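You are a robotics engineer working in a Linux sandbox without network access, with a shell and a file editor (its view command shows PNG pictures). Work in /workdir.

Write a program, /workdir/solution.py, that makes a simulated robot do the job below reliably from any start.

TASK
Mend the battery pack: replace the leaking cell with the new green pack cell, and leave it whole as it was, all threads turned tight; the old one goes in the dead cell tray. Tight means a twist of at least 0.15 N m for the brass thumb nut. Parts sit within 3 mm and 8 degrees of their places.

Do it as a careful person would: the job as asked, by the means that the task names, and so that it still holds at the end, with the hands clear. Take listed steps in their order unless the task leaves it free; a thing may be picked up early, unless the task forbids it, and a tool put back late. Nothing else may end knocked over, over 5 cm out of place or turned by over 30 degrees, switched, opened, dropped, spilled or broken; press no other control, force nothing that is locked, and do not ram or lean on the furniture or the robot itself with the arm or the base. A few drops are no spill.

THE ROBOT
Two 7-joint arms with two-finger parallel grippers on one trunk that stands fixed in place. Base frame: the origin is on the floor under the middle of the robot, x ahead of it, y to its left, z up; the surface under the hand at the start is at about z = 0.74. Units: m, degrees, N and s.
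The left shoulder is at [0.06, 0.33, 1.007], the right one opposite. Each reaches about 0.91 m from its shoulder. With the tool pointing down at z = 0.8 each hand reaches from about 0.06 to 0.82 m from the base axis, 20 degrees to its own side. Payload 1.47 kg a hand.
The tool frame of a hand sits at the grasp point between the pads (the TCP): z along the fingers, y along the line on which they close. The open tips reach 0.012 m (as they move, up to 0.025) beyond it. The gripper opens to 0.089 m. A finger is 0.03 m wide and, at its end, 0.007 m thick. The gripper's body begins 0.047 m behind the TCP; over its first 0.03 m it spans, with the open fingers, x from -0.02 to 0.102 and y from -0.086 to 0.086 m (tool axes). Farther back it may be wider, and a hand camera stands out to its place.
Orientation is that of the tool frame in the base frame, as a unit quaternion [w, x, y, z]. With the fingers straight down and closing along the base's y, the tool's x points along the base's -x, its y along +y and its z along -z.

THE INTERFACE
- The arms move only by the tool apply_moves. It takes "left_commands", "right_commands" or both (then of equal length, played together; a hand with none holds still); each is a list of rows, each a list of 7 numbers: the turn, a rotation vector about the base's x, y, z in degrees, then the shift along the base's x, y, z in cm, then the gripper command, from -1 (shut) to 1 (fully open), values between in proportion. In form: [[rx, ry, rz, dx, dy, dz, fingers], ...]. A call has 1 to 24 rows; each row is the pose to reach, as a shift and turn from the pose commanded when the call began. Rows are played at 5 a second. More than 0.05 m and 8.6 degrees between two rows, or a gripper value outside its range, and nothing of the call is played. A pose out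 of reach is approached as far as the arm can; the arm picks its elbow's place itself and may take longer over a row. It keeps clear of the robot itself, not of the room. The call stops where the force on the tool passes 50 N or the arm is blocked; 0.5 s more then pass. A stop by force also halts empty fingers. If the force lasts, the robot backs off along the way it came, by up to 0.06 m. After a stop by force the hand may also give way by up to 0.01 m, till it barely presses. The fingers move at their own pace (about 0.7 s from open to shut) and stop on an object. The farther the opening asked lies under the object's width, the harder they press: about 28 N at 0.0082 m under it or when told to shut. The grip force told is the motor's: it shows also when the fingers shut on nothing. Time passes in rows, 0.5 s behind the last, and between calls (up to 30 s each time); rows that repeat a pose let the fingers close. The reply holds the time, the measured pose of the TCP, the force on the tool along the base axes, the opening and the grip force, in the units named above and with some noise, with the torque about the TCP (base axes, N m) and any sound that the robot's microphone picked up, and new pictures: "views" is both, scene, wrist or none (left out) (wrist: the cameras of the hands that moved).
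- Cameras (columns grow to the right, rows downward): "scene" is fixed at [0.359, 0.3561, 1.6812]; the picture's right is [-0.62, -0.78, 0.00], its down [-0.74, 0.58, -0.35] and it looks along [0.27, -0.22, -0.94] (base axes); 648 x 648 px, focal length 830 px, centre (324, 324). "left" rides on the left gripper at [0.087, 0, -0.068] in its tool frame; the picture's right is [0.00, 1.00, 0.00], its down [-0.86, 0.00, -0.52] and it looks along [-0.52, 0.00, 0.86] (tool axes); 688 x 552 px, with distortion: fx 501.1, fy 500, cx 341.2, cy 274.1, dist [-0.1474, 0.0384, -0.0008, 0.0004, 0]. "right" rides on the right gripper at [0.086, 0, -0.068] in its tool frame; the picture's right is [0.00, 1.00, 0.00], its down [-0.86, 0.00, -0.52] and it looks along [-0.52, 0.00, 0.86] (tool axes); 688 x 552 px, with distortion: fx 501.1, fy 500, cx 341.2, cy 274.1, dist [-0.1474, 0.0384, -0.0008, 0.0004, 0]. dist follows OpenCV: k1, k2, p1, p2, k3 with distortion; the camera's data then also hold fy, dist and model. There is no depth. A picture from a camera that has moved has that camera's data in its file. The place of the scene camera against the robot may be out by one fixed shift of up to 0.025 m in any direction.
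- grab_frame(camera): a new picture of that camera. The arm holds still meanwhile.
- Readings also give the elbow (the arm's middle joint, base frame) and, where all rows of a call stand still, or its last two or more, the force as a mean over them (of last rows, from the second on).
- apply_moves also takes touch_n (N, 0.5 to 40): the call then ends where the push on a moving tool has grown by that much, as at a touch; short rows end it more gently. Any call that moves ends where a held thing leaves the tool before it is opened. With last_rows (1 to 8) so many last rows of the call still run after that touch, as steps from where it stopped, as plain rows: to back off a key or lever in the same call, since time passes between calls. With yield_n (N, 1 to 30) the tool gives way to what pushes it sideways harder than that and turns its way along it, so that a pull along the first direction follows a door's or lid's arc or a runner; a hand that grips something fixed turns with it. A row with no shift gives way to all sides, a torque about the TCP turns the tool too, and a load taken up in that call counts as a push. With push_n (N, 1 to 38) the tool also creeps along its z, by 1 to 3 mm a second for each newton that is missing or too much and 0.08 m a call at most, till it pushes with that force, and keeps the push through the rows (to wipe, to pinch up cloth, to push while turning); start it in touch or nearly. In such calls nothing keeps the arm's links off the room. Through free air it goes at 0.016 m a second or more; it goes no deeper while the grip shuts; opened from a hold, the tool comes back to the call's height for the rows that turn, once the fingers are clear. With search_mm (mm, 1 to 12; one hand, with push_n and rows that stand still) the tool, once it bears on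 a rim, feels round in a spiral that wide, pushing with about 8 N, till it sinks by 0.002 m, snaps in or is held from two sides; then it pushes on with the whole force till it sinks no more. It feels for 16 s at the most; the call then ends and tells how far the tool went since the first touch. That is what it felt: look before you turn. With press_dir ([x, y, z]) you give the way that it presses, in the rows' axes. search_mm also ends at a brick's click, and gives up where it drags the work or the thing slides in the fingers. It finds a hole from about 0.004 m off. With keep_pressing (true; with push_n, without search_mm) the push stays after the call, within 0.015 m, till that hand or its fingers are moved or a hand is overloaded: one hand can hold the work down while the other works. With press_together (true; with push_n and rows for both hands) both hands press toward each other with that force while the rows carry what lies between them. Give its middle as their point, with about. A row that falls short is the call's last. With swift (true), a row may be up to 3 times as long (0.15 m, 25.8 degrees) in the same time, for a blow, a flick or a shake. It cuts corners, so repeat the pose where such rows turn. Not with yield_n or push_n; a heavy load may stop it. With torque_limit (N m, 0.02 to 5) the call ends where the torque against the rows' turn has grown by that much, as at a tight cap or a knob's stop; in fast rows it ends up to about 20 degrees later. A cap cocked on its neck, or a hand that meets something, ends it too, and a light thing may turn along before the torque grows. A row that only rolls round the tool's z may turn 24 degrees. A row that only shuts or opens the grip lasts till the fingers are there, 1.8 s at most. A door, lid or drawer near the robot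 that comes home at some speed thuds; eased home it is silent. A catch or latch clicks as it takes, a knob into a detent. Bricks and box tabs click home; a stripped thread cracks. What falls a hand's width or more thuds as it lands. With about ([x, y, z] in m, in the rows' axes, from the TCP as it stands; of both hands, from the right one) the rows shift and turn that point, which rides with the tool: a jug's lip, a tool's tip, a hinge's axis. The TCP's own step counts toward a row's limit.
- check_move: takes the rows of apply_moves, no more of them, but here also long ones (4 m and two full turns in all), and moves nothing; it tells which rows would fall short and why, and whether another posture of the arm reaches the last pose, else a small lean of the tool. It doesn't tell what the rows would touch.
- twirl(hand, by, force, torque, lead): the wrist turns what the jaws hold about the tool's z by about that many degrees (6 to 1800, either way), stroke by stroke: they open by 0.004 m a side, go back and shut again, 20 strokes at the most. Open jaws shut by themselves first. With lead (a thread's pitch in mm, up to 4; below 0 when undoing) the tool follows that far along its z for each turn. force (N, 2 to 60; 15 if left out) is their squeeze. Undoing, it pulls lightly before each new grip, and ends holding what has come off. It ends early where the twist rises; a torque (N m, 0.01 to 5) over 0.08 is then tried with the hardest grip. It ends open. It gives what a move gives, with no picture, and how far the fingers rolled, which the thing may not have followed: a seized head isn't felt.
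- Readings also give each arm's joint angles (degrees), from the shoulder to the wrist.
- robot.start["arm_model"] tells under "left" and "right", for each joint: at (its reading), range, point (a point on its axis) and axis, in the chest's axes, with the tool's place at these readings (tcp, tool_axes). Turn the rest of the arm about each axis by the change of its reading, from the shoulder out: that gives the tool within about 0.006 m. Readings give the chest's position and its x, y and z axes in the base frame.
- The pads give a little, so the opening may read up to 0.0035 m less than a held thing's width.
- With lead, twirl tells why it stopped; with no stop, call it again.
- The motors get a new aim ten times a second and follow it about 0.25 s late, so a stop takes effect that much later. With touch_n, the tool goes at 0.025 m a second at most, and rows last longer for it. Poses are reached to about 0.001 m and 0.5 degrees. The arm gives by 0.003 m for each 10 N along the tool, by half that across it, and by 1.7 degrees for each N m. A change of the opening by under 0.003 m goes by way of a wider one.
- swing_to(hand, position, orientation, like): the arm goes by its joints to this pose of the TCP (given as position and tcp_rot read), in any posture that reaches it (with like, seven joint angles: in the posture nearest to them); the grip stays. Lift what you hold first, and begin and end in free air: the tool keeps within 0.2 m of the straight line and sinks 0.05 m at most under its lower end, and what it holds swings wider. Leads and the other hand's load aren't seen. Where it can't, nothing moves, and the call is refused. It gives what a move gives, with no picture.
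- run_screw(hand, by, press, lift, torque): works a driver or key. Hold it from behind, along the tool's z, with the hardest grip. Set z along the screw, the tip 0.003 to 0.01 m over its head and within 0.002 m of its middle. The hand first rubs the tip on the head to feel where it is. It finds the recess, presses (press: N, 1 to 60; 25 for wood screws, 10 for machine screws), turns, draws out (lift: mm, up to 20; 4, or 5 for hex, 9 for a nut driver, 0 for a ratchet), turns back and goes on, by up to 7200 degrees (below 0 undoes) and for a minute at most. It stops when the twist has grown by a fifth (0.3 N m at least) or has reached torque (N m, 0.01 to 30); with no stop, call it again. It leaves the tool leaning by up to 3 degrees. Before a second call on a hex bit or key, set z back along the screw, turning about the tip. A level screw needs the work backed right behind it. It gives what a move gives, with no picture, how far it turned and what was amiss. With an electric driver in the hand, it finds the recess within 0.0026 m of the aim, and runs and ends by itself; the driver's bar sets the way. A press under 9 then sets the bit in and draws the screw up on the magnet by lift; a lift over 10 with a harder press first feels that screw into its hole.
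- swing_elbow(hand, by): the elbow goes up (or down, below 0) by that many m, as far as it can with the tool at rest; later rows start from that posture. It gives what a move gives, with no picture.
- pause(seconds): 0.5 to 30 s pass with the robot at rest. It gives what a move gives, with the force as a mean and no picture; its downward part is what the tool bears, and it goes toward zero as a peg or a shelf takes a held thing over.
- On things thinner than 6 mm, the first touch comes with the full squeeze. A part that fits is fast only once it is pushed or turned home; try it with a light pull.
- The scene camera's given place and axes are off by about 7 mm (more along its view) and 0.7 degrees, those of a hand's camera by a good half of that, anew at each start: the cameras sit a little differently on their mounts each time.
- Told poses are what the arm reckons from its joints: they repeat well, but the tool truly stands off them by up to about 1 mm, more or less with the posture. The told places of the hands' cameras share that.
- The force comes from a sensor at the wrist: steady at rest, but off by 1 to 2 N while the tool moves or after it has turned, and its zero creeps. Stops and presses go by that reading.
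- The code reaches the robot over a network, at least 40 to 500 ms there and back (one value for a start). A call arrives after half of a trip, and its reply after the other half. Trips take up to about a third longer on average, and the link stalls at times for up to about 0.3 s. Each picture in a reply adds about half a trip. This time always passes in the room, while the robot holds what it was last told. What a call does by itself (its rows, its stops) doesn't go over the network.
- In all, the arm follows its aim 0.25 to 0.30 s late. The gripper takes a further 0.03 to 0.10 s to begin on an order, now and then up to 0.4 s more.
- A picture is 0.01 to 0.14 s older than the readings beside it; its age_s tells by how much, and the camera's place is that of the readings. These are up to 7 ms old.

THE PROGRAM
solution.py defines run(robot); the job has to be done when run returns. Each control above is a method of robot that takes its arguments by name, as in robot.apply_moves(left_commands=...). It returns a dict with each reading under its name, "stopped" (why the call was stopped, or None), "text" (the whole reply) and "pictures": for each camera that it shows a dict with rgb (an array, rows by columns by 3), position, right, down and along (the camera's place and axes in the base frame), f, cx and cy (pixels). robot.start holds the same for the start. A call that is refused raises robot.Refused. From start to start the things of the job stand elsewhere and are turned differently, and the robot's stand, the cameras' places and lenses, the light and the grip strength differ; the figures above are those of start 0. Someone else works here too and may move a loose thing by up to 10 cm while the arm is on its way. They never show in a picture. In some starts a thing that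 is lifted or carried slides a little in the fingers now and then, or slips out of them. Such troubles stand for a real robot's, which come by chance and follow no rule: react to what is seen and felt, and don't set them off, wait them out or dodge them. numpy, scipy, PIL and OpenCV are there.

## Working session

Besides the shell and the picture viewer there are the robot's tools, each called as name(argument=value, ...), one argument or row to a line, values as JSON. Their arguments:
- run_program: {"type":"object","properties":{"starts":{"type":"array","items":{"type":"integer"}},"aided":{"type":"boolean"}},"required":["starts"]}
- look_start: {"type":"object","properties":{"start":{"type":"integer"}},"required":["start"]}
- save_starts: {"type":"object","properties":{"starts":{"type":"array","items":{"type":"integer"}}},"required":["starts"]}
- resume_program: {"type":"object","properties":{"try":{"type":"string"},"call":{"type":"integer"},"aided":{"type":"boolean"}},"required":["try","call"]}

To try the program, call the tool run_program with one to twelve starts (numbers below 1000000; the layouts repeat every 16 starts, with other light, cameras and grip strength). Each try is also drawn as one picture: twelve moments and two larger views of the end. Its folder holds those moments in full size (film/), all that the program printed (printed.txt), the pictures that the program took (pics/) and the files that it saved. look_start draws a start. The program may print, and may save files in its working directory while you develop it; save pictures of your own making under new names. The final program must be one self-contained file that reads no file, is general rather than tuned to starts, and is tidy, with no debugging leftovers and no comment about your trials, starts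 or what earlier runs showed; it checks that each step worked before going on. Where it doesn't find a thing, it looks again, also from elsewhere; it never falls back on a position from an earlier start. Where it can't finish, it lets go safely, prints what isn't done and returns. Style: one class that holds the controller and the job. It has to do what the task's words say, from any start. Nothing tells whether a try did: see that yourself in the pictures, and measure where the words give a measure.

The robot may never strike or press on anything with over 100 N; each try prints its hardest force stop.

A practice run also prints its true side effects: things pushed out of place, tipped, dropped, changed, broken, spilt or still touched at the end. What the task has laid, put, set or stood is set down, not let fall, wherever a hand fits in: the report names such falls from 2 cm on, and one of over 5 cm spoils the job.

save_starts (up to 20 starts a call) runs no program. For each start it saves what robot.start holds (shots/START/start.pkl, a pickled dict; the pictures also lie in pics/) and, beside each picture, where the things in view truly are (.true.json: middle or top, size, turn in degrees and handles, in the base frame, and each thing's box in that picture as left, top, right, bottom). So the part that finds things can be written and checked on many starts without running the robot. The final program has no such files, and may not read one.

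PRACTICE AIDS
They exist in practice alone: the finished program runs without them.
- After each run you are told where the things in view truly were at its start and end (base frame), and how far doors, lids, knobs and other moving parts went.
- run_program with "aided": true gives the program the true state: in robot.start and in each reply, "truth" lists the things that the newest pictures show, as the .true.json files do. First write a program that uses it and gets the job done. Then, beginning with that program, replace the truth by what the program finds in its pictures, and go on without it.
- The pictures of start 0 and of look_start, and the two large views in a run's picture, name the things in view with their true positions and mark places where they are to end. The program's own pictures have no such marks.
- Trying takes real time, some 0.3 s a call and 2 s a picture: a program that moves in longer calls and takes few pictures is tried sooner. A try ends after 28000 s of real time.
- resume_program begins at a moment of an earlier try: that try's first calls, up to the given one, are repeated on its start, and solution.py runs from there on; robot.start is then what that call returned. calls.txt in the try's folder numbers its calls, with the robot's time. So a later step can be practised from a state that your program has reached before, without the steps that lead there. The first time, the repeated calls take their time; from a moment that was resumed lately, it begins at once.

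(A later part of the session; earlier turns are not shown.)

```bash
cd /workdir && cat src/f_job.py | tail -n +331; cat src/z_run.py; cat build.py
```

```text
            near.append(self.snap())
        self.calibrate(near, views)
        self.travel(raised(self.pose(self.cover) @ self.grasp(self.cover), 0.05))
        self.table += self.touch_top(self.cover, 2.5)
        self.base.place[2, 3] = self.table
        self.calibrate(near, views)
        self.carve(views + near)
        for thing in (self.tray, self.new_cell):
            if not self.note(thing, self.find(thing, views + near)):
                self.search(thing)
        self.carve(views + near)
        self.origin = self.base.place

    def calibrate(self, near, far):
        """Fits the pack's place and the camera's mount to several views at once."""
        for views in (near, near + far):
            fit = self.fit(self.group(self.base), views, STANDING, mount_slack=ON_MOUNT)
            self.base.place = fit.pose
        if fit.support < 0.6:
            self.mount = np.eye(4)
            raise RuntimeError('the views of the pack do not agree')

    def draw_near(self):
        """Slides the pack a little toward the shoulder if the arm barely reaches a nut."""
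        shifts = np.array([shift for shift in product(np.arange(-6, 7) * 0.005, repeat=2) if norm(shift) < 0.034])
        places = np.array([frame(*shift) @ self.origin for shift in shifts])
        reach = np.min([self.reach(places @ nut.home @ frame(z=nut.grip + 0.02)) for nut in self.nuts], 0)
        room = self.clearance(self.field(self.others(self.group(self.base))), places,
                              lattice([self.base.body]))
        best = np.argmax(np.minimum(reach, 0.015) + np.minimum(room, 0.004) - 0.1 * norm(shifts, axis=1))
        if shifts[best].any():
            self.slide(places[best])

    def push_back(self):
        """Slides the pack back to where it stood if the work has shifted or turned it."""
        x, y, _, yaw, _, _ = figures(inv(self.origin) @ self.base.place)
        if np.hypot(x, y) > 0.012 or abs(yaw) > 8:
            self.slide(self.origin)

    def take_off(self, part):
        """Sees to it that a part stands upright on the table, wherever it is now."""
        for _ in range(7):
            if part.lost:
                self.retrace(part)
            if self.upright(part):
                return
            self.pick_up(part)
            self.park()
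        raise RuntimeError(f'the {part.name} does not stand upright')

    def inspect_cells(self):
        """Finds which cell leaks and which way round each one lies, by its red band."""
        self.fingers(0.06)
        self.travel(self.viewpoint(self.base.place, 0.14 + 0.01 * self.attempt))
        view = self.snap()
        self.look(self.base, view)
        (body, _), (band, _) = CELL['shape']
        slots = []
        for y in SLOTS:
            homes = [frame(0, y, 0.012, yaw) for yaw in (0, 180)]
            red = [self.share(view, placed(self.base.place @ home, band), self.tinted(view, 'red'))
                   for home in homes]
            home = homes[np.argmax(red)]
            green = self.share(view, placed(self.base.place @ home, body), self.tinted(view, 'green'))
            slots.append((green, abs(red[0] - red[1]), home))
        slots.sort(key=lambda slot: slot[0])
        if slots[0][0] > slots[1][0] / 2 or slots[0][1] < 0.1:
            raise RuntimeError('the leaking cell cannot be told from the others')
        for cell, (_, _, home) in zip((self.old_cell, *self.good_cells), slots):
            cell.on, cell.home, cell.place = 'pack', home, home
        self.new_cell.home = self.old_cell.home

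    def discard(self, cell):
        """Lays the cell in the tray."""
        if cell.on != 'pack' and self.in_tray(cell):
            return
        if cell.lost:
            self.retrace(cell)
        self.pick_up(cell)
        self.let_up()
        self.travel(self.viewpoint(self.tray.place, 0.15))
        self.look(self.tray)
        level = TRAY_FLOOR + CELL_RADIUS
        poses = np.array([
            self.tray.place @ frame(x, 0, level + 0.033 * np.sin(np.radians(abs(pitch))), yaw, pitch, roll)
            @ frame(z=-CELL_RADIUS) @ inv(cell.place)
            for x, yaw, pitch, roll in product((0, -0.014, 0.014), (0, 180), (0, -10, 10, -18, 18), (0, -8, 8))])
        field = self.field(self.others([cell, self.tray]))
        self.set_down(self.choose(poses, self.merit(field, poses, self.body(cell.opening))))
        if not self.in_tray(cell):
            cell.lost = True
            raise RuntimeError('the leaking cell is not in the tray')

    def in_tray(self, cell):
        self.fingers(0.06)
        self.travel(self.viewpoint(self.tray.place, 0.15))
        view = self.snap()
        self.look(self.tray, view)
        floor = placed(self.tray.place, TRAY['shape'][1][0])
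        return self.share(view, floor, self.tinted(view, cell.colour)) > 0.07

    def put_on(self, part):
        """Fits a part into the pack; one that sits wrong from an earlier attempt comes off first."""
        self.take_off(part)
        self.let_up()
        if part is self.cover:
            self.travel(self.viewpoint(self.base.place, 0.14))
            self.look(self.base)
        self.pick_up(part, fitting=True)
        if part.colour == 'brass':
            yaw = np.mean(self.sweep(part)) + figures(part.place)[3] - figures(self.base.place)[3]
            part.home = frame(*part.home[:3, 3], yaw)
        self.seat(part)
        self.release('pack')
        if part.colour == 'brass':
            part.place, part.seated = raised(part.home, self.gap(part)), True
        else:
            part.place = part.home
            self.confirm(part)

    def fasten(self, nut):
        if not nut.seated:
            self.put_on(nut)
        self.screw(nut)

    def withdraw(self):
        self.let_up()
        self.move(raised(self.hand(), max(self.table + 0.2 - self.hand()[2, 3], 0)))

    def recover(self):
        """Frees the hands, and finds the pack and the tray again if they have gone missing."""
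        if not self.held and self.opening['left'] == 0:
            self.fingers(self.reading['left_grip_width'] + 0.005)
        self.move(raised(self.hand(), max(self.table + 0.17 - self.hand()[2, 3], 0)), step=0.01)
        self.let_up()
        if self.held:
            part = self.held
            self.park()
            part.lost = True
        for thing in (self.base, self.tray):
            if thing.lost:
                self.search(thing)

    def steps(self):
        layers = [*self.nuts, self.cover, self.board, *self.bars]
        return [
            ('look the table over', self.survey),
            ('draw the pack near', self.draw_near),
            *[(f'take off the {part.name}', partial(self.take_off, part)) for part in layers],
            ('find the leaking cell', self.inspect_cells),
            ('put the leaking cell in the tray', partial(self.discard, self.old_cell)),
            *[(f'fit the {part.name}', partial(self.put_on, part))
              for part in (self.new_cell, *self.bars, self.board, self.cover)],
            *[('tighten the thumb nut', partial(self.fasten, nut)) for nut in (*self.nuts, self.nuts[0])],
            ('push the pack back', self.push_back),
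            ('draw the hands back', self.withdraw)]

    def persist(self, label, step):
        """Runs a step until it works, eight times at the most; tells whether it did."""
        for self.attempt in range(8):
            try:
                if self.attempt:
                    self.recover()
                step()
                return True
            except (RuntimeError, self.robot.Refused) as trouble:
                print(f'Trying to {label}: {trouble}')
        return False

    def mend(self):
        steps = self.steps()
        while steps and self.persist(*steps[0]):
            steps.pop(0)
        if steps:
            self.persist('let go', self.give_up)
            print('Not done:', ', '.join(label for label, _ in steps))
        else:
            print('The pack is mended.')

    def give_up(self):
        self.base.lost = self.tray.lost = False
        self.recover()
        self.withdraw()
def run(robot):
    PackMender(robot).mend()
"""build.py [tail]: joins src/*.py into solution.py; with a tail, the dev class and that tail's run()."""
import sys, glob
parts = [open(f).read() for f in sorted(glob.glob('/workdir/src/[a-y]_*.py'))]
text = '\n'.join(p.rstrip('\n') + '\n' for p in parts)
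open('/workdir/dev/core.py', 'w').write(text)
if len(sys.argv) > 1:
    if sys.argv[1] != 'core':
        text += '\n\n' + open('/workdir/dev/devclass.py').read() + '\n\n' + open(f'/workdir/dev/tail_{sys.argv[1]}.py').read()
        open('/workdir/solution.py', 'w').write(text)
else:
    open('/workdir/solution.py', 'w').write(text + '\n\n' + open('/workdir/src/z_run.py').read())
compile(text, 'solution.py', 'exec')
print(len(text.split('\n')), 'lines')
```

```bash
cd /workdir && cat src/c_see.py src/d_map.py
```

```text
    # Where things are

    def pose(self, thing):
        if thing.on == 'pack':
            return self.base.place @ thing.place
        return self.hand() @ thing.place if thing.on == 'hand' else thing.place

    def leave(self, thing, on):
        """Notes that a thing now rests, where it is, on the table, the pack or who knows what."""
        pose = self.pose(thing)
        thing.on, thing.place = on, inv(self.base.place) @ pose if on == 'pack' else pose
        if thing is self.held:
            self.held = None

    def note(self, thing, pose):
        """Notes that a loose thing was found in this pose, if there is one; tells whether there is."""
        if pose is not None:
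            thing.on, thing.place, thing.lost = 'table', pose, False
        return pose is not None

    def lowest(self, thing, pose):
        """The height over the table of the thing's lowest point in that pose."""
        return min(placed(pose, solid)[:, 2].min() for solid, _ in thing.shape) - self.table

    def upright(self, part):
        """Whether a part stands flat on the table."""
        return abs(placed(self.pose(part), part.body * (1, 1, 0))[:, 2] - self.table).max() < 0.003

    def group(self, thing):
        """The thing and all that moves with it."""
        return [thing] + [part for part in self.things if thing is self.base and part.on == 'pack']

    def solids(self, things):
        return [(placed(self.pose(thing), solid), colour)
                for thing in things if thing.on for solid, colour in thing.shape]

    def others(self, things):
        everything = self.things + [self.right_hand] * bool(self.right_hand)
        return [other for other in everything if not any(other is thing for thing in things)]

    # Seeing

    def snap(self):
        picture = self.call('grab_frame', camera='left')['pictures']['left']
        camera = frame(*picture['position'])
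        axes = np.transpose([picture['right'], picture['down'], picture['along']])
        camera[:3, :3] = Rotation.from_matrix(axes).as_matrix()
        fingers = [placed(self.hand(), solid)
                   for solid in hand_solids(self.reading['left_grip_width'])[:8]]
        return SimpleNamespace(
            rgb=picture['rgb'].astype(np.float32), camera=camera, fingers=fingers, mixes={},
            focus=np.array([picture['f'], picture.get('fy', picture['f'])]),
            centre=np.array([picture['cx'], picture['cy']]),
            dist=np.array(picture.get('dist', np.zeros(5))))

    def project(self, view, points, mount=None):
        camera = view.camera @ (self.mount if mount is None else mount)
        local = (points - camera[:3, 3]) @ camera[:3, :3]
        x, y = np.moveaxis(local[..., :2] / np.maximum(local[..., 2:], 0.005), -1, 0)
        square = np.minimum(x * x + y * y, 1.5)
        k1, k2, p1, p2, k3 = view.dist
        scale = 1 + square * (k1 + square * (k2 + square * k3))
        x_near, y_near = np.clip(x, -1.2, 1.2), np.clip(y, -1.2, 1.2)
        cross = 2 * x_near * y_near
        bent = [x * scale + p1 * cross + p2 * (square + 2 * x_near ** 2),
                y * scale + p2 * cross + p1 * (square + 2 * y_near ** 2)]
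        return np.stack(bent, -1) * view.focus + view.centre

    def on_level(self, view, pixels, height):
        """The places at that height over the table which the pixels show."""
        camera = view.camera @ self.mount
        flat = (np.reshape(pixels, (-1, 1, 2)) - view.centre) / view.focus
        flat = cv2.undistortPoints(flat, np.eye(3), view.dist)[:, 0]
        rays = np.c_[flat, np.ones(len(flat))] @ camera[:3, :3].T
        drop = self.table + height - camera[2, 3]
        return camera[:2, 3] + rays[:, :2] * drop / np.minimum(rays[:, 2:], -0.05)

    def outline(self, view, solid):
        """Points about four pixels apart on a solid's silhouette, and its direction there."""
        camera = view.camera @ self.mount
        local = (solid - camera[:3, 3]) @ camera[:3, :3]
        flat = local[:, :2] / np.maximum(local[:, 2:], 0.005) * view.focus
        hull = cv2.convexHull(flat.astype(np.float32), returnPoints=False).ravel()
        ahead = np.roll(hull, -1)
        counts = np.clip(norm(flat[ahead] - flat[hull], axis=1) // 4, 1, 60).astype(int)
        sides = np.repeat(solid[ahead] - solid[hull], counts, 0)
        shares = np.concatenate([(np.arange(count) + 0.5) / count for count in counts])
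        return np.repeat(solid[hull], counts, 0) + sides * shares[:, None], sides

    def paint(self, mask, pixels, rim=0):
        polygon = [np.round(np.clip(pixels, -9999, 9999)).astype(np.int32)]
        cv2.fillPoly(mask, polygon, 1)
        if rim:
            cv2.polylines(mask, polygon, True, 1, 2 * rim)

    def covered(self, view, solids, rim=0):
        """The mask of the pixels that the solids take up."""
        mask = np.zeros(view.rgb.shape[:2], np.uint8)
        for solid in solids:
            self.paint(mask, self.project(view, self.outline(view, solid)[0]), rim)
        return mask > 0

    def tinted(self, view, colour):
        """The mask of the pixels that have this colour."""
        if 'hsv' not in view.mixes:
            even = cv2.GaussianBlur(view.rgb * self.white.astype(np.float32), (0, 0), 1)
            view.mixes['hsv'] = cv2.split(cv2.cvtColor(even, cv2.COLOR_RGB2HSV))
        hue, saturation, value = view.mixes['hsv']
        if colour == 'dark':
            return value < 85
        _, (low, high), least = COLOURS[colour]
        return ((hue - low) % 360 < high - low) & (saturation > least) & (value > 25)

    def edges(self, view, pose, shape, front, reach):
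        """Looks across the unhidden outline of a shape for the edges of its colours.

        Gives for each point of the outline: the point, the outward direction in the picture,
        the pixel of the edge, whether there is one and whether the point can be seen.
        """
        hidden = self.covered(view, view.fingers, 7).astype(np.uint8)
        own, size = np.zeros_like(hidden), np.array(hidden.shape[::-1])
        middle = shape[0][0].mean(0)
        centre = placed(pose, middle)
        facing = np.sign(pose[:3, 2] @ (view.camera[:3, 3] - centre))
        layers = [(centre[2] + np.max(facing * (solid - middle)[:, 2]), placed(pose, solid), colour, own)
                  for solid, colour in shape]
        layers += [(solid[:, 2].max(), solid, None, hidden) for solid in front]
        marks = []
        for _, solid, colour, mask in sorted(layers, key=lambda layer: -layer[0]):
            points, sides = self.outline(view, solid)
            pixels = self.project(view, points)
            if colour:
                along = self.project(view, points + 1e-3 * sides) - pixels
                out = along[:, ::-1] * (1, -1) / (norm(along, axis=1, keepdims=True) + 1e-12)
                column, row = np.clip(pixels, 0, size - 1).astype(int).T
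                inside = np.all((pixels > 3) & (pixels < size - 4), 1)
                offset, found = self.steepest(view, colour, pixels, out, reach)
                mark = (points, out, pixels + out * offset[:, None], found,
                        inside & (hidden[row, column] == 0))
                marks.append([entry[own[row, column] == 0] for entry in mark])
            self.paint(mask, pixels, 2)
        return [np.concatenate(column) for column in zip(*marks)]

    def steepest(self, view, colour, pixels, out, reach):
        """How far out from each pixel the colour falls off most, and whether it clearly does."""
        if colour not in view.mixes:
            mix = view.rgb @ (COLOURS[colour][0] * self.white).astype(np.float32)
            view.mixes[colour] = cv2.GaussianBlur(mix, (0, 0), 0.8)
        offsets = np.arange(-reach - 2, reach + 3)
        grid = (pixels[:, None] + out[:, None] * offsets[:, None]).astype(np.float32)
        line = cv2.remap(view.mixes[colour], grid, None, cv2.INTER_LINEAR,
                         borderMode=cv2.BORDER_REPLICATE)
        fall = (line[:, :-2] - line[:, 2:]) / 2
        best = np.argmax(fall[:, 1:-1], 1) + 1
        before, peak, after = (fall[np.arange(len(fall)), best + k] for k in (-1, 0, 1))
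        fine = np.clip((before - after) / np.minimum(2 * (before - 2 * peak + after), -1e-6), -1, 1)
        return best - 1 - reach + fine, (peak > 4) & (peak >= before) & (peak >= after)

    def fit(self, things, views, slack, start=None, mount_slack=(0,) * 6, reaches=(16, 8, 4, 3)):
        """Shifts a rigid group of things until its outlines lie on the edges in the views.

        Gives the first thing's pose, the share of the visible outline that lies on an edge, the
        share of the outline that is visible and a score by which to compare fits. With
        mount_slack it also corrects the camera.
        """
        first = things[0]
        start = self.pose(first) if start is None else start
        shape = [(placed(np.eye(4) if thing is first else thing.place, solid), colour)
                 for thing in things for solid, colour in thing.shape]
        front = [solid for solid, _ in self.solids(self.others(things))]
        mount, scale = self.mount, np.r_[slack, mount_slack]
        state, nudges = np.zeros(12), 1e-3 * np.eye(12)[scale > 0]
        axes = frame(*placed(start, first.middle), np.degrees(np.arctan2(-start[0, 1], start[1, 1])))
        rest = inv(axes) @ start

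        def poses(state):
            return axes @ frame(*(state * scale)[:6]) @ rest, mount @ frame(*(state * scale)[6:])

        def misses(state):
            pose, camera = poses(state)
            return np.concatenate([
                ((self.project(view, placed(pose, points), camera) - edge) * out).sum(1)
                for view, (points, out, edge) in zip(views, marks)])

        for reach in reaches:
            pose, self.mount = poses(state)
            marks, visible = [], []
            for view in views:
                points, out, edge, found, seen = self.edges(view, pose, shape, front, reach)
                used = found & seen
                marks.append((placed(inv(pose), points[used]), out[used], edge[used]))
                visible += list(seen)
            for soft in (reach, reach / 3, max(reach / 8, 0.6)):
                miss = misses(state)
                slope = np.array([misses(state + nudge) - miss for nudge in nudges]) * 1e3
                weighted = slope / (1 + (miss / soft) ** 2)
                state[scale > 0] -= np.linalg.solve(weighted @ slope.T + 4 * np.eye(len(slope)),
                                                    weighted @ miss + 4 * state[scale > 0])
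        pose, self.mount = poses(state)
        hits = np.sum(abs(misses(state)) < 1.5)
        return SimpleNamespace(pose=pose, support=hits / max(np.sum(visible), 25),
                               seen=np.mean(visible), score=hits - 0.3 * np.sum(visible))

    def patches(self, thing, view, colour):
        """The mask of the pixels in a colour that no other known thing accounts for."""
        same = [solid for solid, tint in self.solids(self.others(self.group(thing))) if tint == colour]
        return self.tinted(view, colour) & ~self.covered(view, same + view.fingers, 4)

    def guesses(self, thing, view):
        """Poses in which the thing could stand on the table, from patches of its colour and size."""
        shell = self.cover if thing is self.base and self.cover.on == 'pack' else thing
        mask = self.patches(thing, view, shell.colour).astype(np.uint8)
        mask = cv2.morphologyEx(mask, cv2.MORPH_CLOSE, np.ones((5, 5)))
        body = shell.body if shell is thing else placed(shell.place, shell.body)
        size, middle = np.ptp(body, axis=0), (body.min(0) + body.max(0)) / 2
        wanted = np.sort(size[:2])
        for contour in cv2.findContours(mask, cv2.RETR_EXTERNAL, cv2.CHAIN_APPROX_NONE)[0]:
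            places = self.on_level(view, contour, middle[2]).astype(np.float32)
            centre, sides, angle = cv2.minAreaRect(places)
            if np.all((np.sort(sides) > 0.65 * wanted) & (np.sort(sides) < 1.3 * wanted + size[2])):
                angle += 90 * (sides[0] < sides[1])
                for turn in (0, 180) if wanted[1] > 1.3 * wanted[0] else (0, 90, 180, 270):
                    yield frame(*centre, self.table, angle + turn) @ frame(-middle[0])

    def find(self, thing, views, least=0.55):
        """The pose of a thing that stands anywhere on the table in the views, or None."""
        inland = self.distances(self.ground)
        fits = [self.fit(self.group(thing), [view], thing.slack, guess)
                for view in views for guess in self.guesses(thing, view)
                if inland[self.cell_of(guess[:3, 3])] < thing.body[:, 1].max() + 0.015]
        fits = [fit for fit in fits if fit.support > least and fit.seen > 0.5]
        return max(fits, key=lambda fit: fit.support * (1 + fit.seen)).pose if fits else None

    def likelihood(self, part, view):
        """For each pixel, how much it speaks for or against showing the part."""
        weights = np.select([self.covered(view, view.fingers, 4), self.tinted(view, part.colour)],
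                            [0, 0.3], -1).astype(np.float32)
        mask = self.patches(part, view, part.colour).astype(np.uint8)
        largest = norm(np.ptp(part.body, axis=0)) * view.focus[0] / (view.camera[2, 3] - self.table - 0.1)
        for contour in cv2.findContours(mask, cv2.RETR_EXTERNAL, cv2.CHAIN_APPROX_NONE)[0]:
            if 5 < np.ptp(contour, axis=0).max() < largest:
                cv2.fillConvexPoly(weights, cv2.convexHull(contour), 1)
        return cv2.GaussianBlur(weights, (0, 0), 2)

    def tumbles(self, part, views):
        """Poses at any height and tilt in which a part covers patches of its colour in all views."""
        random, body = np.random.default_rng(self.attempt), part.body - part.middle
        ends, radius = body[random.integers(len(body), size=(2, 80))], norm(body, axis=1).max()
        points = ends[0] + (ends[1] - ends[0]) * random.random((80, 1)) ** 3
        tops = np.maximum(self.relief(self.others([part])), np.minimum(self.room, 0.03))
        tops = cv2.dilate(tops, np.ones((int(2 * radius / MAP_CELL),) * 2)) + 0.008
        offshore = self.distances(self.ground) > 0.03
        weights, seeds = [self.likelihood(part, view) for view in views], []
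        for view, weight in zip(views, weights):
            pixels = np.argwhere(weight > 0.5)[:, ::-1]
            if len(pixels):
                heights = part.middle[2] + np.maximum(random.uniform(-0.04, 0.08, (1500, 1)), 0)
                places = self.on_level(view, random.choice(pixels, 1500), heights)
                seeds += list(np.c_[places, self.table + heights, random.uniform(0, 360, 1500)])

        def rate(rows):
            turns = Rotation.from_euler('ZYX', rows[:, 3:], degrees=True).as_matrix()
            low = rows[:, 2] + (turns[:, 2] @ body.T).min(1) - self.table
            rows[:, 2] += np.clip(low, 0, tops[self.cell_of(rows)]) - low
            world = rows[:, None, :3] + points @ turns.transpose(0, 2, 1)
            return -1e3 * offshore[self.cell_of(rows)] + sum(
                cv2.remap(weight, self.project(view, world).astype(np.float32), None, cv2.INTER_NEAREST).mean(1)
                / norm(rows[:, :3] - view.camera[:3, 3], axis=1) for view, weight in zip(views, weights))

        for pitch in part.rests if seeds else ():
            rows = np.c_[seeds, np.tile((pitch, 0), (len(seeds), 1))]
            rows = rows[np.argsort(-rate(rows))[:100:5]]
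            for spread in 0.75 ** np.arange(12):
                steps = random.normal(size=(len(rows), 60, 6)) * random.integers(2, size=(len(rows), 60, 6))
                steps[:, 0] = 0
                brood = rows[:, None] + steps * spread * (*[0.25 * radius] * 3, 15, 120 * radius, 120 * radius)
                rows = brood[range(len(rows)), rate(brood.reshape(-1, 6)).reshape(-1, 60).argmax(1)]
            rows = rows[np.argsort(-rate(rows))[:10:2]]
            for row, turn in product(rows[rate(rows) > 0], (0, 180)):
                yield frame(*row) @ frame(yaw=turn) @ frame(*-part.middle)

    def locate(self, part, views):
        """The pose of a part that lies anyhow in the views, or None."""
        fits = [self.fit([part], views, FALLEN, start, reaches=(24, 16, 8, 4, 3))
                for start in self.tumbles(part, views)]
        fits = [fit for fit in fits
                if fit.support > 0.5 and fit.seen > 0.3 and self.lowest(part, fit.pose) > -0.0025]
        if not fits:
            return None
        pose = max(fits, key=lambda fit: fit.score).pose
        if part.slender:
            pose = frame(*placed(pose, part.middle), *figures(pose)[3:5]) @ frame(*-part.middle)
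        return pose
    # The map

    def cell_of(self, points):
        index = np.floor((points[..., :2] - MAP_CORNER) / MAP_CELL).astype(int)
        return tuple(np.moveaxis(np.clip(index, 0, np.array(MAP_SHAPE) - 1), -1, 0))

    def distances(self, mask):
        """How far each cell of the map is from the mask."""
        return cv2.distanceTransform((~mask).astype(np.uint8), cv2.DIST_L2, 3) * MAP_CELL

    def balance(self, views):
        """Sets the gains that make the table a medium grey."""
        pixels = np.vstack([cv2.blur(view.rgb, (7, 7))[::7, ::7].reshape(-1, 3) for view in views])
        pixels = pixels[(pixels.min(1) > 0.7 * pixels.max(1)) & (pixels.mean(1) > 60)]
        tint = np.median(pixels / pixels[:, 1:2], 0)
        self.white = 150 / np.median(pixels[:, 1]) / tint

    def bare(self, view):
        """The mask of the pixels that show the bare table."""
        even = view.rgb * self.white.astype(np.float32)
        red, green, blue = cv2.split(np.log(cv2.GaussianBlur(even, (0, 0), 2.5) + 6))
        sharp = cv2.GaussianBlur(even[..., 1], (0, 0), 1.2)
        rough = cv2.morphologyEx(sharp, cv2.MORPH_GRADIENT, np.ones((3, 3))) > 0.14 * sharp
        grey = (abs(red - blue) < 0.04) & (abs(red + blue - 2 * green) < 0.06)
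        mask = (grey & (sharp > 70) & (sharp < 240) & ~rough).astype(np.uint8)
        mask = cv2.morphologyEx(mask, cv2.MORPH_OPEN, np.ones((9, 9)))
        _, labels, stats, _ = cv2.connectedComponentsWithStats(mask)
        large = (stats[:, cv2.CC_STAT_AREA] > 12000)[labels] & (mask > 0)
        return cv2.erode(large.astype(np.uint8), np.ones((5, 5))) > 0

    def carve(self, views):
        """Maps the bare table, and how high all else can be, from the sight lines to the table."""
        rows, columns = np.mgrid[1:MAP_SHAPE[0]:3, 1:MAP_SHAPE[1]:3]
        places = MAP_CORNER + (np.dstack([rows, columns]) + 0.5) * MAP_CELL
        room = np.ones(rows.shape, np.float32)
        for view in views:
            bare = self.bare(view).astype(np.uint8)
            for height in np.arange(0, min(0.25, view.camera[2, 3] - self.table - 0.05), 0.01):
                points = np.dstack([places, np.full(rows.shape, self.table + height)])
                pixels = self.project(view, points).astype(np.float32)
                free = cv2.remap(bare, pixels, None, cv2.INTER_NEAREST) > 0
                room[free] = np.minimum(room[free], height)
        ground = cv2.morphologyEx((room == 0).astype(np.uint8), cv2.MORPH_OPEN, np.ones((2, 2)))
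        labels = cv2.connectedComponents(ground)[1]
        ground = (ground > 0) & (labels == np.argmax(np.bincount(labels.ravel(), ground.ravel())))
        columns = np.flatnonzero(ground.sum(0) > 5)
        if not len(columns):
            raise RuntimeError('the table is not to be seen')
        self.wall = MAP_CORNER[1] + 3 * MAP_CELL * (columns[-1] + 1)
        for column in columns:
            room[:np.argmax(ground[:, column]), column] = 0
        # Left of the table is a wall. Elsewhere only the leaflet, which leans back, is taller
        # than the instruments.
        room[:, :columns[0]] = INSTRUMENT_HEIGHT
        slope = room.copy()
        for row in range(1, len(room)):
            slope[row] = np.minimum(slope[row], slope[row - 1] + 3 * MAP_CELL * LEAFLET_SLOPE)
        limit = np.clip(slope, INSTRUMENT_HEIGHT, LEAFLET_HEIGHT)
        room[:, :columns[-1] + 1] = np.minimum(room, limit)[:, :columns[-1] + 1]
        self.ground, self.room = (np.kron(coarse, np.ones((3, 3), coarse.dtype))
                                  for coarse in (ground, room))
        taken = self.distances(self.relief(self.things) > 0)
        self.ground |= taken == 0
        self.room[taken < 0.012] = 0

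    def relief(self, things):
        """The heights of the things' tops, as a map."""
        heights = np.zeros(MAP_SHAPE, np.float32)
        for thing in things:
            layer = np.zeros(MAP_SHAPE, np.float32)
            for solid, _ in self.solids([thing]):
                hull = cv2.convexHull(np.transpose(self.cell_of(solid)[::-1]).astype(np.int32))
                cv2.fillConvexPoly(layer, hull, float(solid[:, 2].max() - self.table))
            heights = np.maximum(heights, layer)
        return heights
```

```bash
cd /workdir && cat dev/devclass.py dev/tail_all.py dev/sub.py dev/f.sh dev/lg.sh dev/off2.py; ls runs | tail -30; nproc
```

```text
import pickle, time, traceback, os, sys, zlib


def fmt(pose):
    f = figures(pose)
    return f'[{f[0]:.4f} {f[1]:.4f} {f[2]:.4f} | {f[3]:.1f} {f[4]:.1f} {f[5]:.1f}]'


DROPS, SHARE, CHANCE, SEED = 4, 0.7, 0.3, 0


class Dev(PackMender):
    def __init__(self, robot):
        if 'arm_model' not in robot.start:
            robot.start['arm_model'] = {'left': None}
            robot.start.setdefault('chest position', [0, 0, 1.0071])
        super().__init__(robot)
        self.log = open('log.txt', 'w', buffering=1)
        self.calls = 0
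        self.shots = 0
        self.cpu = time.process_time()
        self.rng = np.random.default_rng(int(abs(np.sum(robot.start['right_joint angles']) * 1000 + np.sum(robot.start['left_joint angles']) * 77)) + SEED)
        self.drops = DROPS * (self.rng.random() < SHARE)
        self.fuse = None
        self.quiet = False

    def take(self, thing):
        super().take(thing)
        self.fuse = self.rng.uniform(0.025, 0.28) if self.drops > 0 and self.rng.random() < CHANCE else None

    def play(self, steps, side='left', **options):
        if self.held and self.fuse is not None and side == 'left' and not options:
            way = np.cumsum(norm(np.diff([(0, 0, 0)] + [shift for _, shift in steps], axis=0), axis=1))
            if way[-1] > self.fuse:
                at = int(np.argmax(way > self.fuse))
                rows = self.rows(steps, side)[:at + 3]
                for row in rows[at:]:
                    row[6] = (self.held.width + 0.004) / FULL_OPENING * 2 - 1
                self.say('INJECT', self.held.name, fmt(self.pose(self.held)))
                self.drops, self.fuse = self.drops - 1, None
                self.call('apply_moves', left_commands=rows)
                return super().play([((0, 0, 0), (0, 0, 0))] * 3)
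            self.fuse -= way[-1]
        return super().play(steps, side, **options)

    def locate(self, part, views):
        self.quiet, self.fits = True, []
        pose = super().locate(part, views)
        self.quiet = False
        best = sorted(self.fits, key=lambda fit: -fit.score)[:1]
        self.say(f'   locate {part.name} v{[v.number for v in views]}', 'None' if pose is None else fmt(pose @ frame(*part.middle)), len(self.fits),
                 [f'{fit.support:.2f}/{fit.seen:.2f}/{fit.score:.0f}' for fit in best], self.truth(part))
        self.fits = []
        return pose

    def truth(self, part):
        name = {'cover': 'battery pack cover', 'thumb nut': 'brass thumb nut', 'board': 'protection board', 'clamp bar': 'cell clamp bar', 'new cell': 'green pack cell'}.get(part.name, part.name)
        return [(t['centre'], t['yaw'], t['tilt']) for t in self.reading.get('truth') or [] if t['name'] == name and 'centre' in t]

    def gauge(self, view):
        self.quiet, self.fits, before = True, [], self.held.place
        super().gauge(view)
        self.quiet = False
        self.say(f'   gauge {self.held.name} v{view.number} {fmt(self.held.place)} d{((self.held.place - before)[:3, 3] * 1000).round(1)} sup {self.fits[0].support:.2f} score {self.fits[0].score:.0f}/{max(f.score for f in self.fits[1:]):.0f}')
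        self.fits = []

    def say(self, *words):
        print(*words, file=self.log)

    def who(self):
        names, f = [], sys._getframe(2)
        while f and len(names) < 5:
            if f.f_code.co_name not in ('call', 'play', '<genexpr>', '<listcomp>', 'run', 'snap', 'fit', 'persist', 'mend', 'wrapped', '<module>', '_run_code', '_run_module_as_main'):
                names.append(f.f_code.co_name)
            f = f.f_back
        return '<'.join(names[:4])

    def call(self, control, **arguments):
        spent = time.process_time() - self.cpu
        try:
            reply = super().call(control, **arguments)
        except self.robot.Refused as error:
            self.say('REFUSED', control, error)
            raise
        self.cpu = time.process_time()
        self.calls += 1
        side = 'right' if 'right_commands' in arguments and 'left_commands' not in arguments else 'left'
        opts = {k: (len(v) if 'commands' in k else v) for k, v in arguments.items()}
        r = self.reading
        if control == 'check_move':
            self.say(f'{self.calls} check', reply['text'][:300].replace('\n', ' | '))
        elif control != 'grab_frame':
            self.say(f"{self.calls} t={r['time_s']} {self.who()} {control if control != 'apply_moves' else ''}{list(opts.values())} {side[0]}{fmt(self.hand(side))} F{r[side + '_force']} T{r[side + '_torque'][2]} w{r[side + '_grip_width']}"
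                     + (f' sw{self.elbows([self.hand()])[0][0]:.0f}' if side == 'left' else '') + ' j' + ','.join(f'{a:.0f}' for a in r[side + '_joint angles']) + (f' cpu{spent:.1f}' if spent > 1 else '')
                     + (f" HEARD {reply['heard']}" if reply.get('heard') else '') + (f" STOP {reply['stopped'][:(30 if 'asked' in reply['stopped'] else 200)]}" if reply.get('stopped') else ''))
        return reply

    def snap(self):
        view = super().snap()
        self.shots += 1
        view.number = self.shots
        meta = {k: v for k, v in vars(view).items() if k not in ('rgb', 'mixes')}
        meta.update(truth=self.reading.get('truth'), hand=self.hand(), call=self.calls, state=self.state(small=True))
        os.makedirs('v', exist_ok=True)
        pickle.dump(meta, open(f'v/{self.shots:03d}.pkl', 'wb'))
        cv2.imwrite(f'v/{self.shots:03d}.png', view.rgb[..., ::-1].astype(np.uint8))
        self.say(f'{self.calls} VIEW {self.shots} {self.who()}')
        return view

    def fit(self, things, views, slack, *args, **options):
        before = self.pose(things[0]) if things[0].on else None
        result = super().fit(things, views, slack, *args, **options)
        if self.quiet:
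            self.fits.append(result)
            return result
        self.say(f"   fit {things[0].name}({things[0].on}) v{[v.number for v in views]} {fmt(result.pose)} sup {result.support:.2f} seen {result.seen:.2f}",
                 '' if before is None else 'd ' + fmt(inv(before) @ result.pose))
        return result

    def state(self, small=False):
        skip = ('robot', 'log', 'cpu', 'reading', 'calls', 'shots') + (('room', 'ground', 'views') if small else ())
        return zlib.compress(pickle.dumps({k: v for k, v in vars(self).items() if k not in skip}))

    def persist(self, label, step):
        self.number = getattr(self, 'number', -1) + 1
        if self.number < self.first:
            return True
        if self.number > self.last:
            raise SystemExit
        self.say(f'== STEP {self.number} {label} call {self.calls} t={self.reading["time_s"]}')
        open(f'state{self.number:02d}_{self.calls}.bin', 'wb').write(self.state())

        def wrapped():
            try:
                step()
            except RuntimeError as error:
                self.say('TROUBLE', error)
                raise
        return super().persist(label, wrapped)

    def recover(self):
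        try:
            super().recover()
        except RuntimeError as error:
            self.say('TROUBLE in recover', error)
            raise

    def carve(self, views):
        super().carve(views)
        self.say(f'   wall {self.wall:.3f} ground {self.ground.sum() * MAP_CELL ** 2:.3f}')

    def touch_top(self, part, force):
        height = super().touch_top(part, force)
        self.say(f'   top of {part.name}: {height * 1000:.2f} mm')
        return height

    def release(self, on):
        if on == 'pack':
            self.say(f'   gap of {self.held.name}: {self.gap(self.held) * 1000:.2f} mm')
        super().release(on)

    def share(self, *args):
        share = super().share(*args)
        self.say(f'   share {share:.2f}')
        return share

    def calibrate(self, near, far):
        super().calibrate(near, far)
        self.say('   mount', fmt(self.mount), 'table', self.table)

    def choose(self, poses, merits):
        pose = super().choose(poses, merits)
        self.say('   chose', fmt(pose), np.sort(merits)[::-1][:4].round(4))
        return pose


def go(robot, last=99, resume=None):
    d = Dev(robot)
    d.first, d.last = 0, last
    if resume:
        vars(d).update(pickle.loads(zlib.decompress(open(resume, 'rb').read())))
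        name = os.path.basename(resume)
        d.first, d.last, d.number, d.calls = int(name[5:7]), last, -1, int(name[8:-4])
    try:
        d.mend()
    except SystemExit:
        pass
    except Exception:
        d.say(traceback.format_exc()); print(traceback.format_exc())
    d.say('== END', d.reading['time_s'], 'cpu', time.process_time())
def run(robot):
    go(robot)
def sub(p, *pairs):
    p='/workdir/src/'+p if not p.startswith('/') else p
    s=open(p).read()
    for a,b in pairs:
        assert s.count(a)==1, (p,a,s.count(a))
        s=s.replace(a,b)
    open(p,'w').write(s)


def swap(p, name, text):
    import re
    s=open('/workdir/src/'+p).read()
    m=re.search(r'    def '+name+r'\(.*?(?=\n    def |\n    # |\Z)',s,re.S); assert m,name
    s=s[:m.start()]+text.strip('\n')+'\n'+s[m.end():] if text else s[:m.start()]+s[m.end()+1:]
    open('/workdir/src/'+p,'w').write(s)
#!/bin/bash
# f.sh run firstline lastline [width]
sed -n $2,$3p /workdir/runs/$1/log.txt | grep -v "every row is in reach\|tuck<\|examine<\|<examine" | sed -E 's/<go//; s/ t=[0-9.]+//; s/stopped in row ([0-9]+) \((left|right) hand\):?/r\1/; s/ j[-0-9,]+//; s/(<[a-z_]+)<[a-z_<]+/\1/' | cut -c1-${4:-175}
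#!/bin/bash
# lg.sh run from to : compact log between two call numbers
awk -v a=$2 -v b=$3 '{ if ($1 ~ /^[0-9]+$/) n=$1; if (n>=a && n<=b) print }' /workdir/runs/$1/log.txt | grep -v "check time\|every row is in reach" | sed -E 's/ T[-0-9.e]+ / /; s/<go//; s/ t=[0-9.]+//; s/stopped in row ([0-9]+) \((left|right) hand\):?/r\1/; s/(\.[0-9]{4})[0-9]+/\1/g' | cut -c1-${4:-170}
from off import *
def upgrade(m):
    """Gives the things of an old saved state the present shapes."""
    for t in m.things:
        kind={'pack':BASE,'dead cell tray':TRAY,'new cell':CELL,'cell':CELL,'leaking cell':LEAKING_CELL,'clamp bar':BAR,'board':BOARD,'cover':COVER,'thumb nut':NUT}[t.name]
        n=new_thing(t.name,kind)
        for k,v in vars(n).items():
            if k not in ('home','place','on','lost','seated'): setattr(t,k,v)
    return m
def full(run,n):
    v=load('runs/'+run,n); m=mender(0)
    f=sorted(glob.glob(f'runs/{run}/state0[1-2]_*.bin'))[0]
    vars(m).update(pickle.loads(zlib.decompress(open(f,'rb').read())))
    vars(m).update(pickle.loads(zlib.decompress(v.state))); m.hand=lambda side='left': v.hand
    return upgrade(m),v
def truth(v,name):
    return [(t['centre'],t['yaw'],t['tilt']) for t in v.truth or [] if t['name']==name and 'centre' in t]
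021_start0
021_start1
021_start10
021_start11
021_start2
021_start3
021_start4
021_start5
021_start6
021_start7
021_start8
021_start9
022_start0
022_start3
023_start0
023_start10
023_start3
023_start6
024_start0
024_start1
024_start10
024_start12
024_start13
024_start14
024_start15
024_start2
024_start4
024_start5
024_start7
024_start8
2
```

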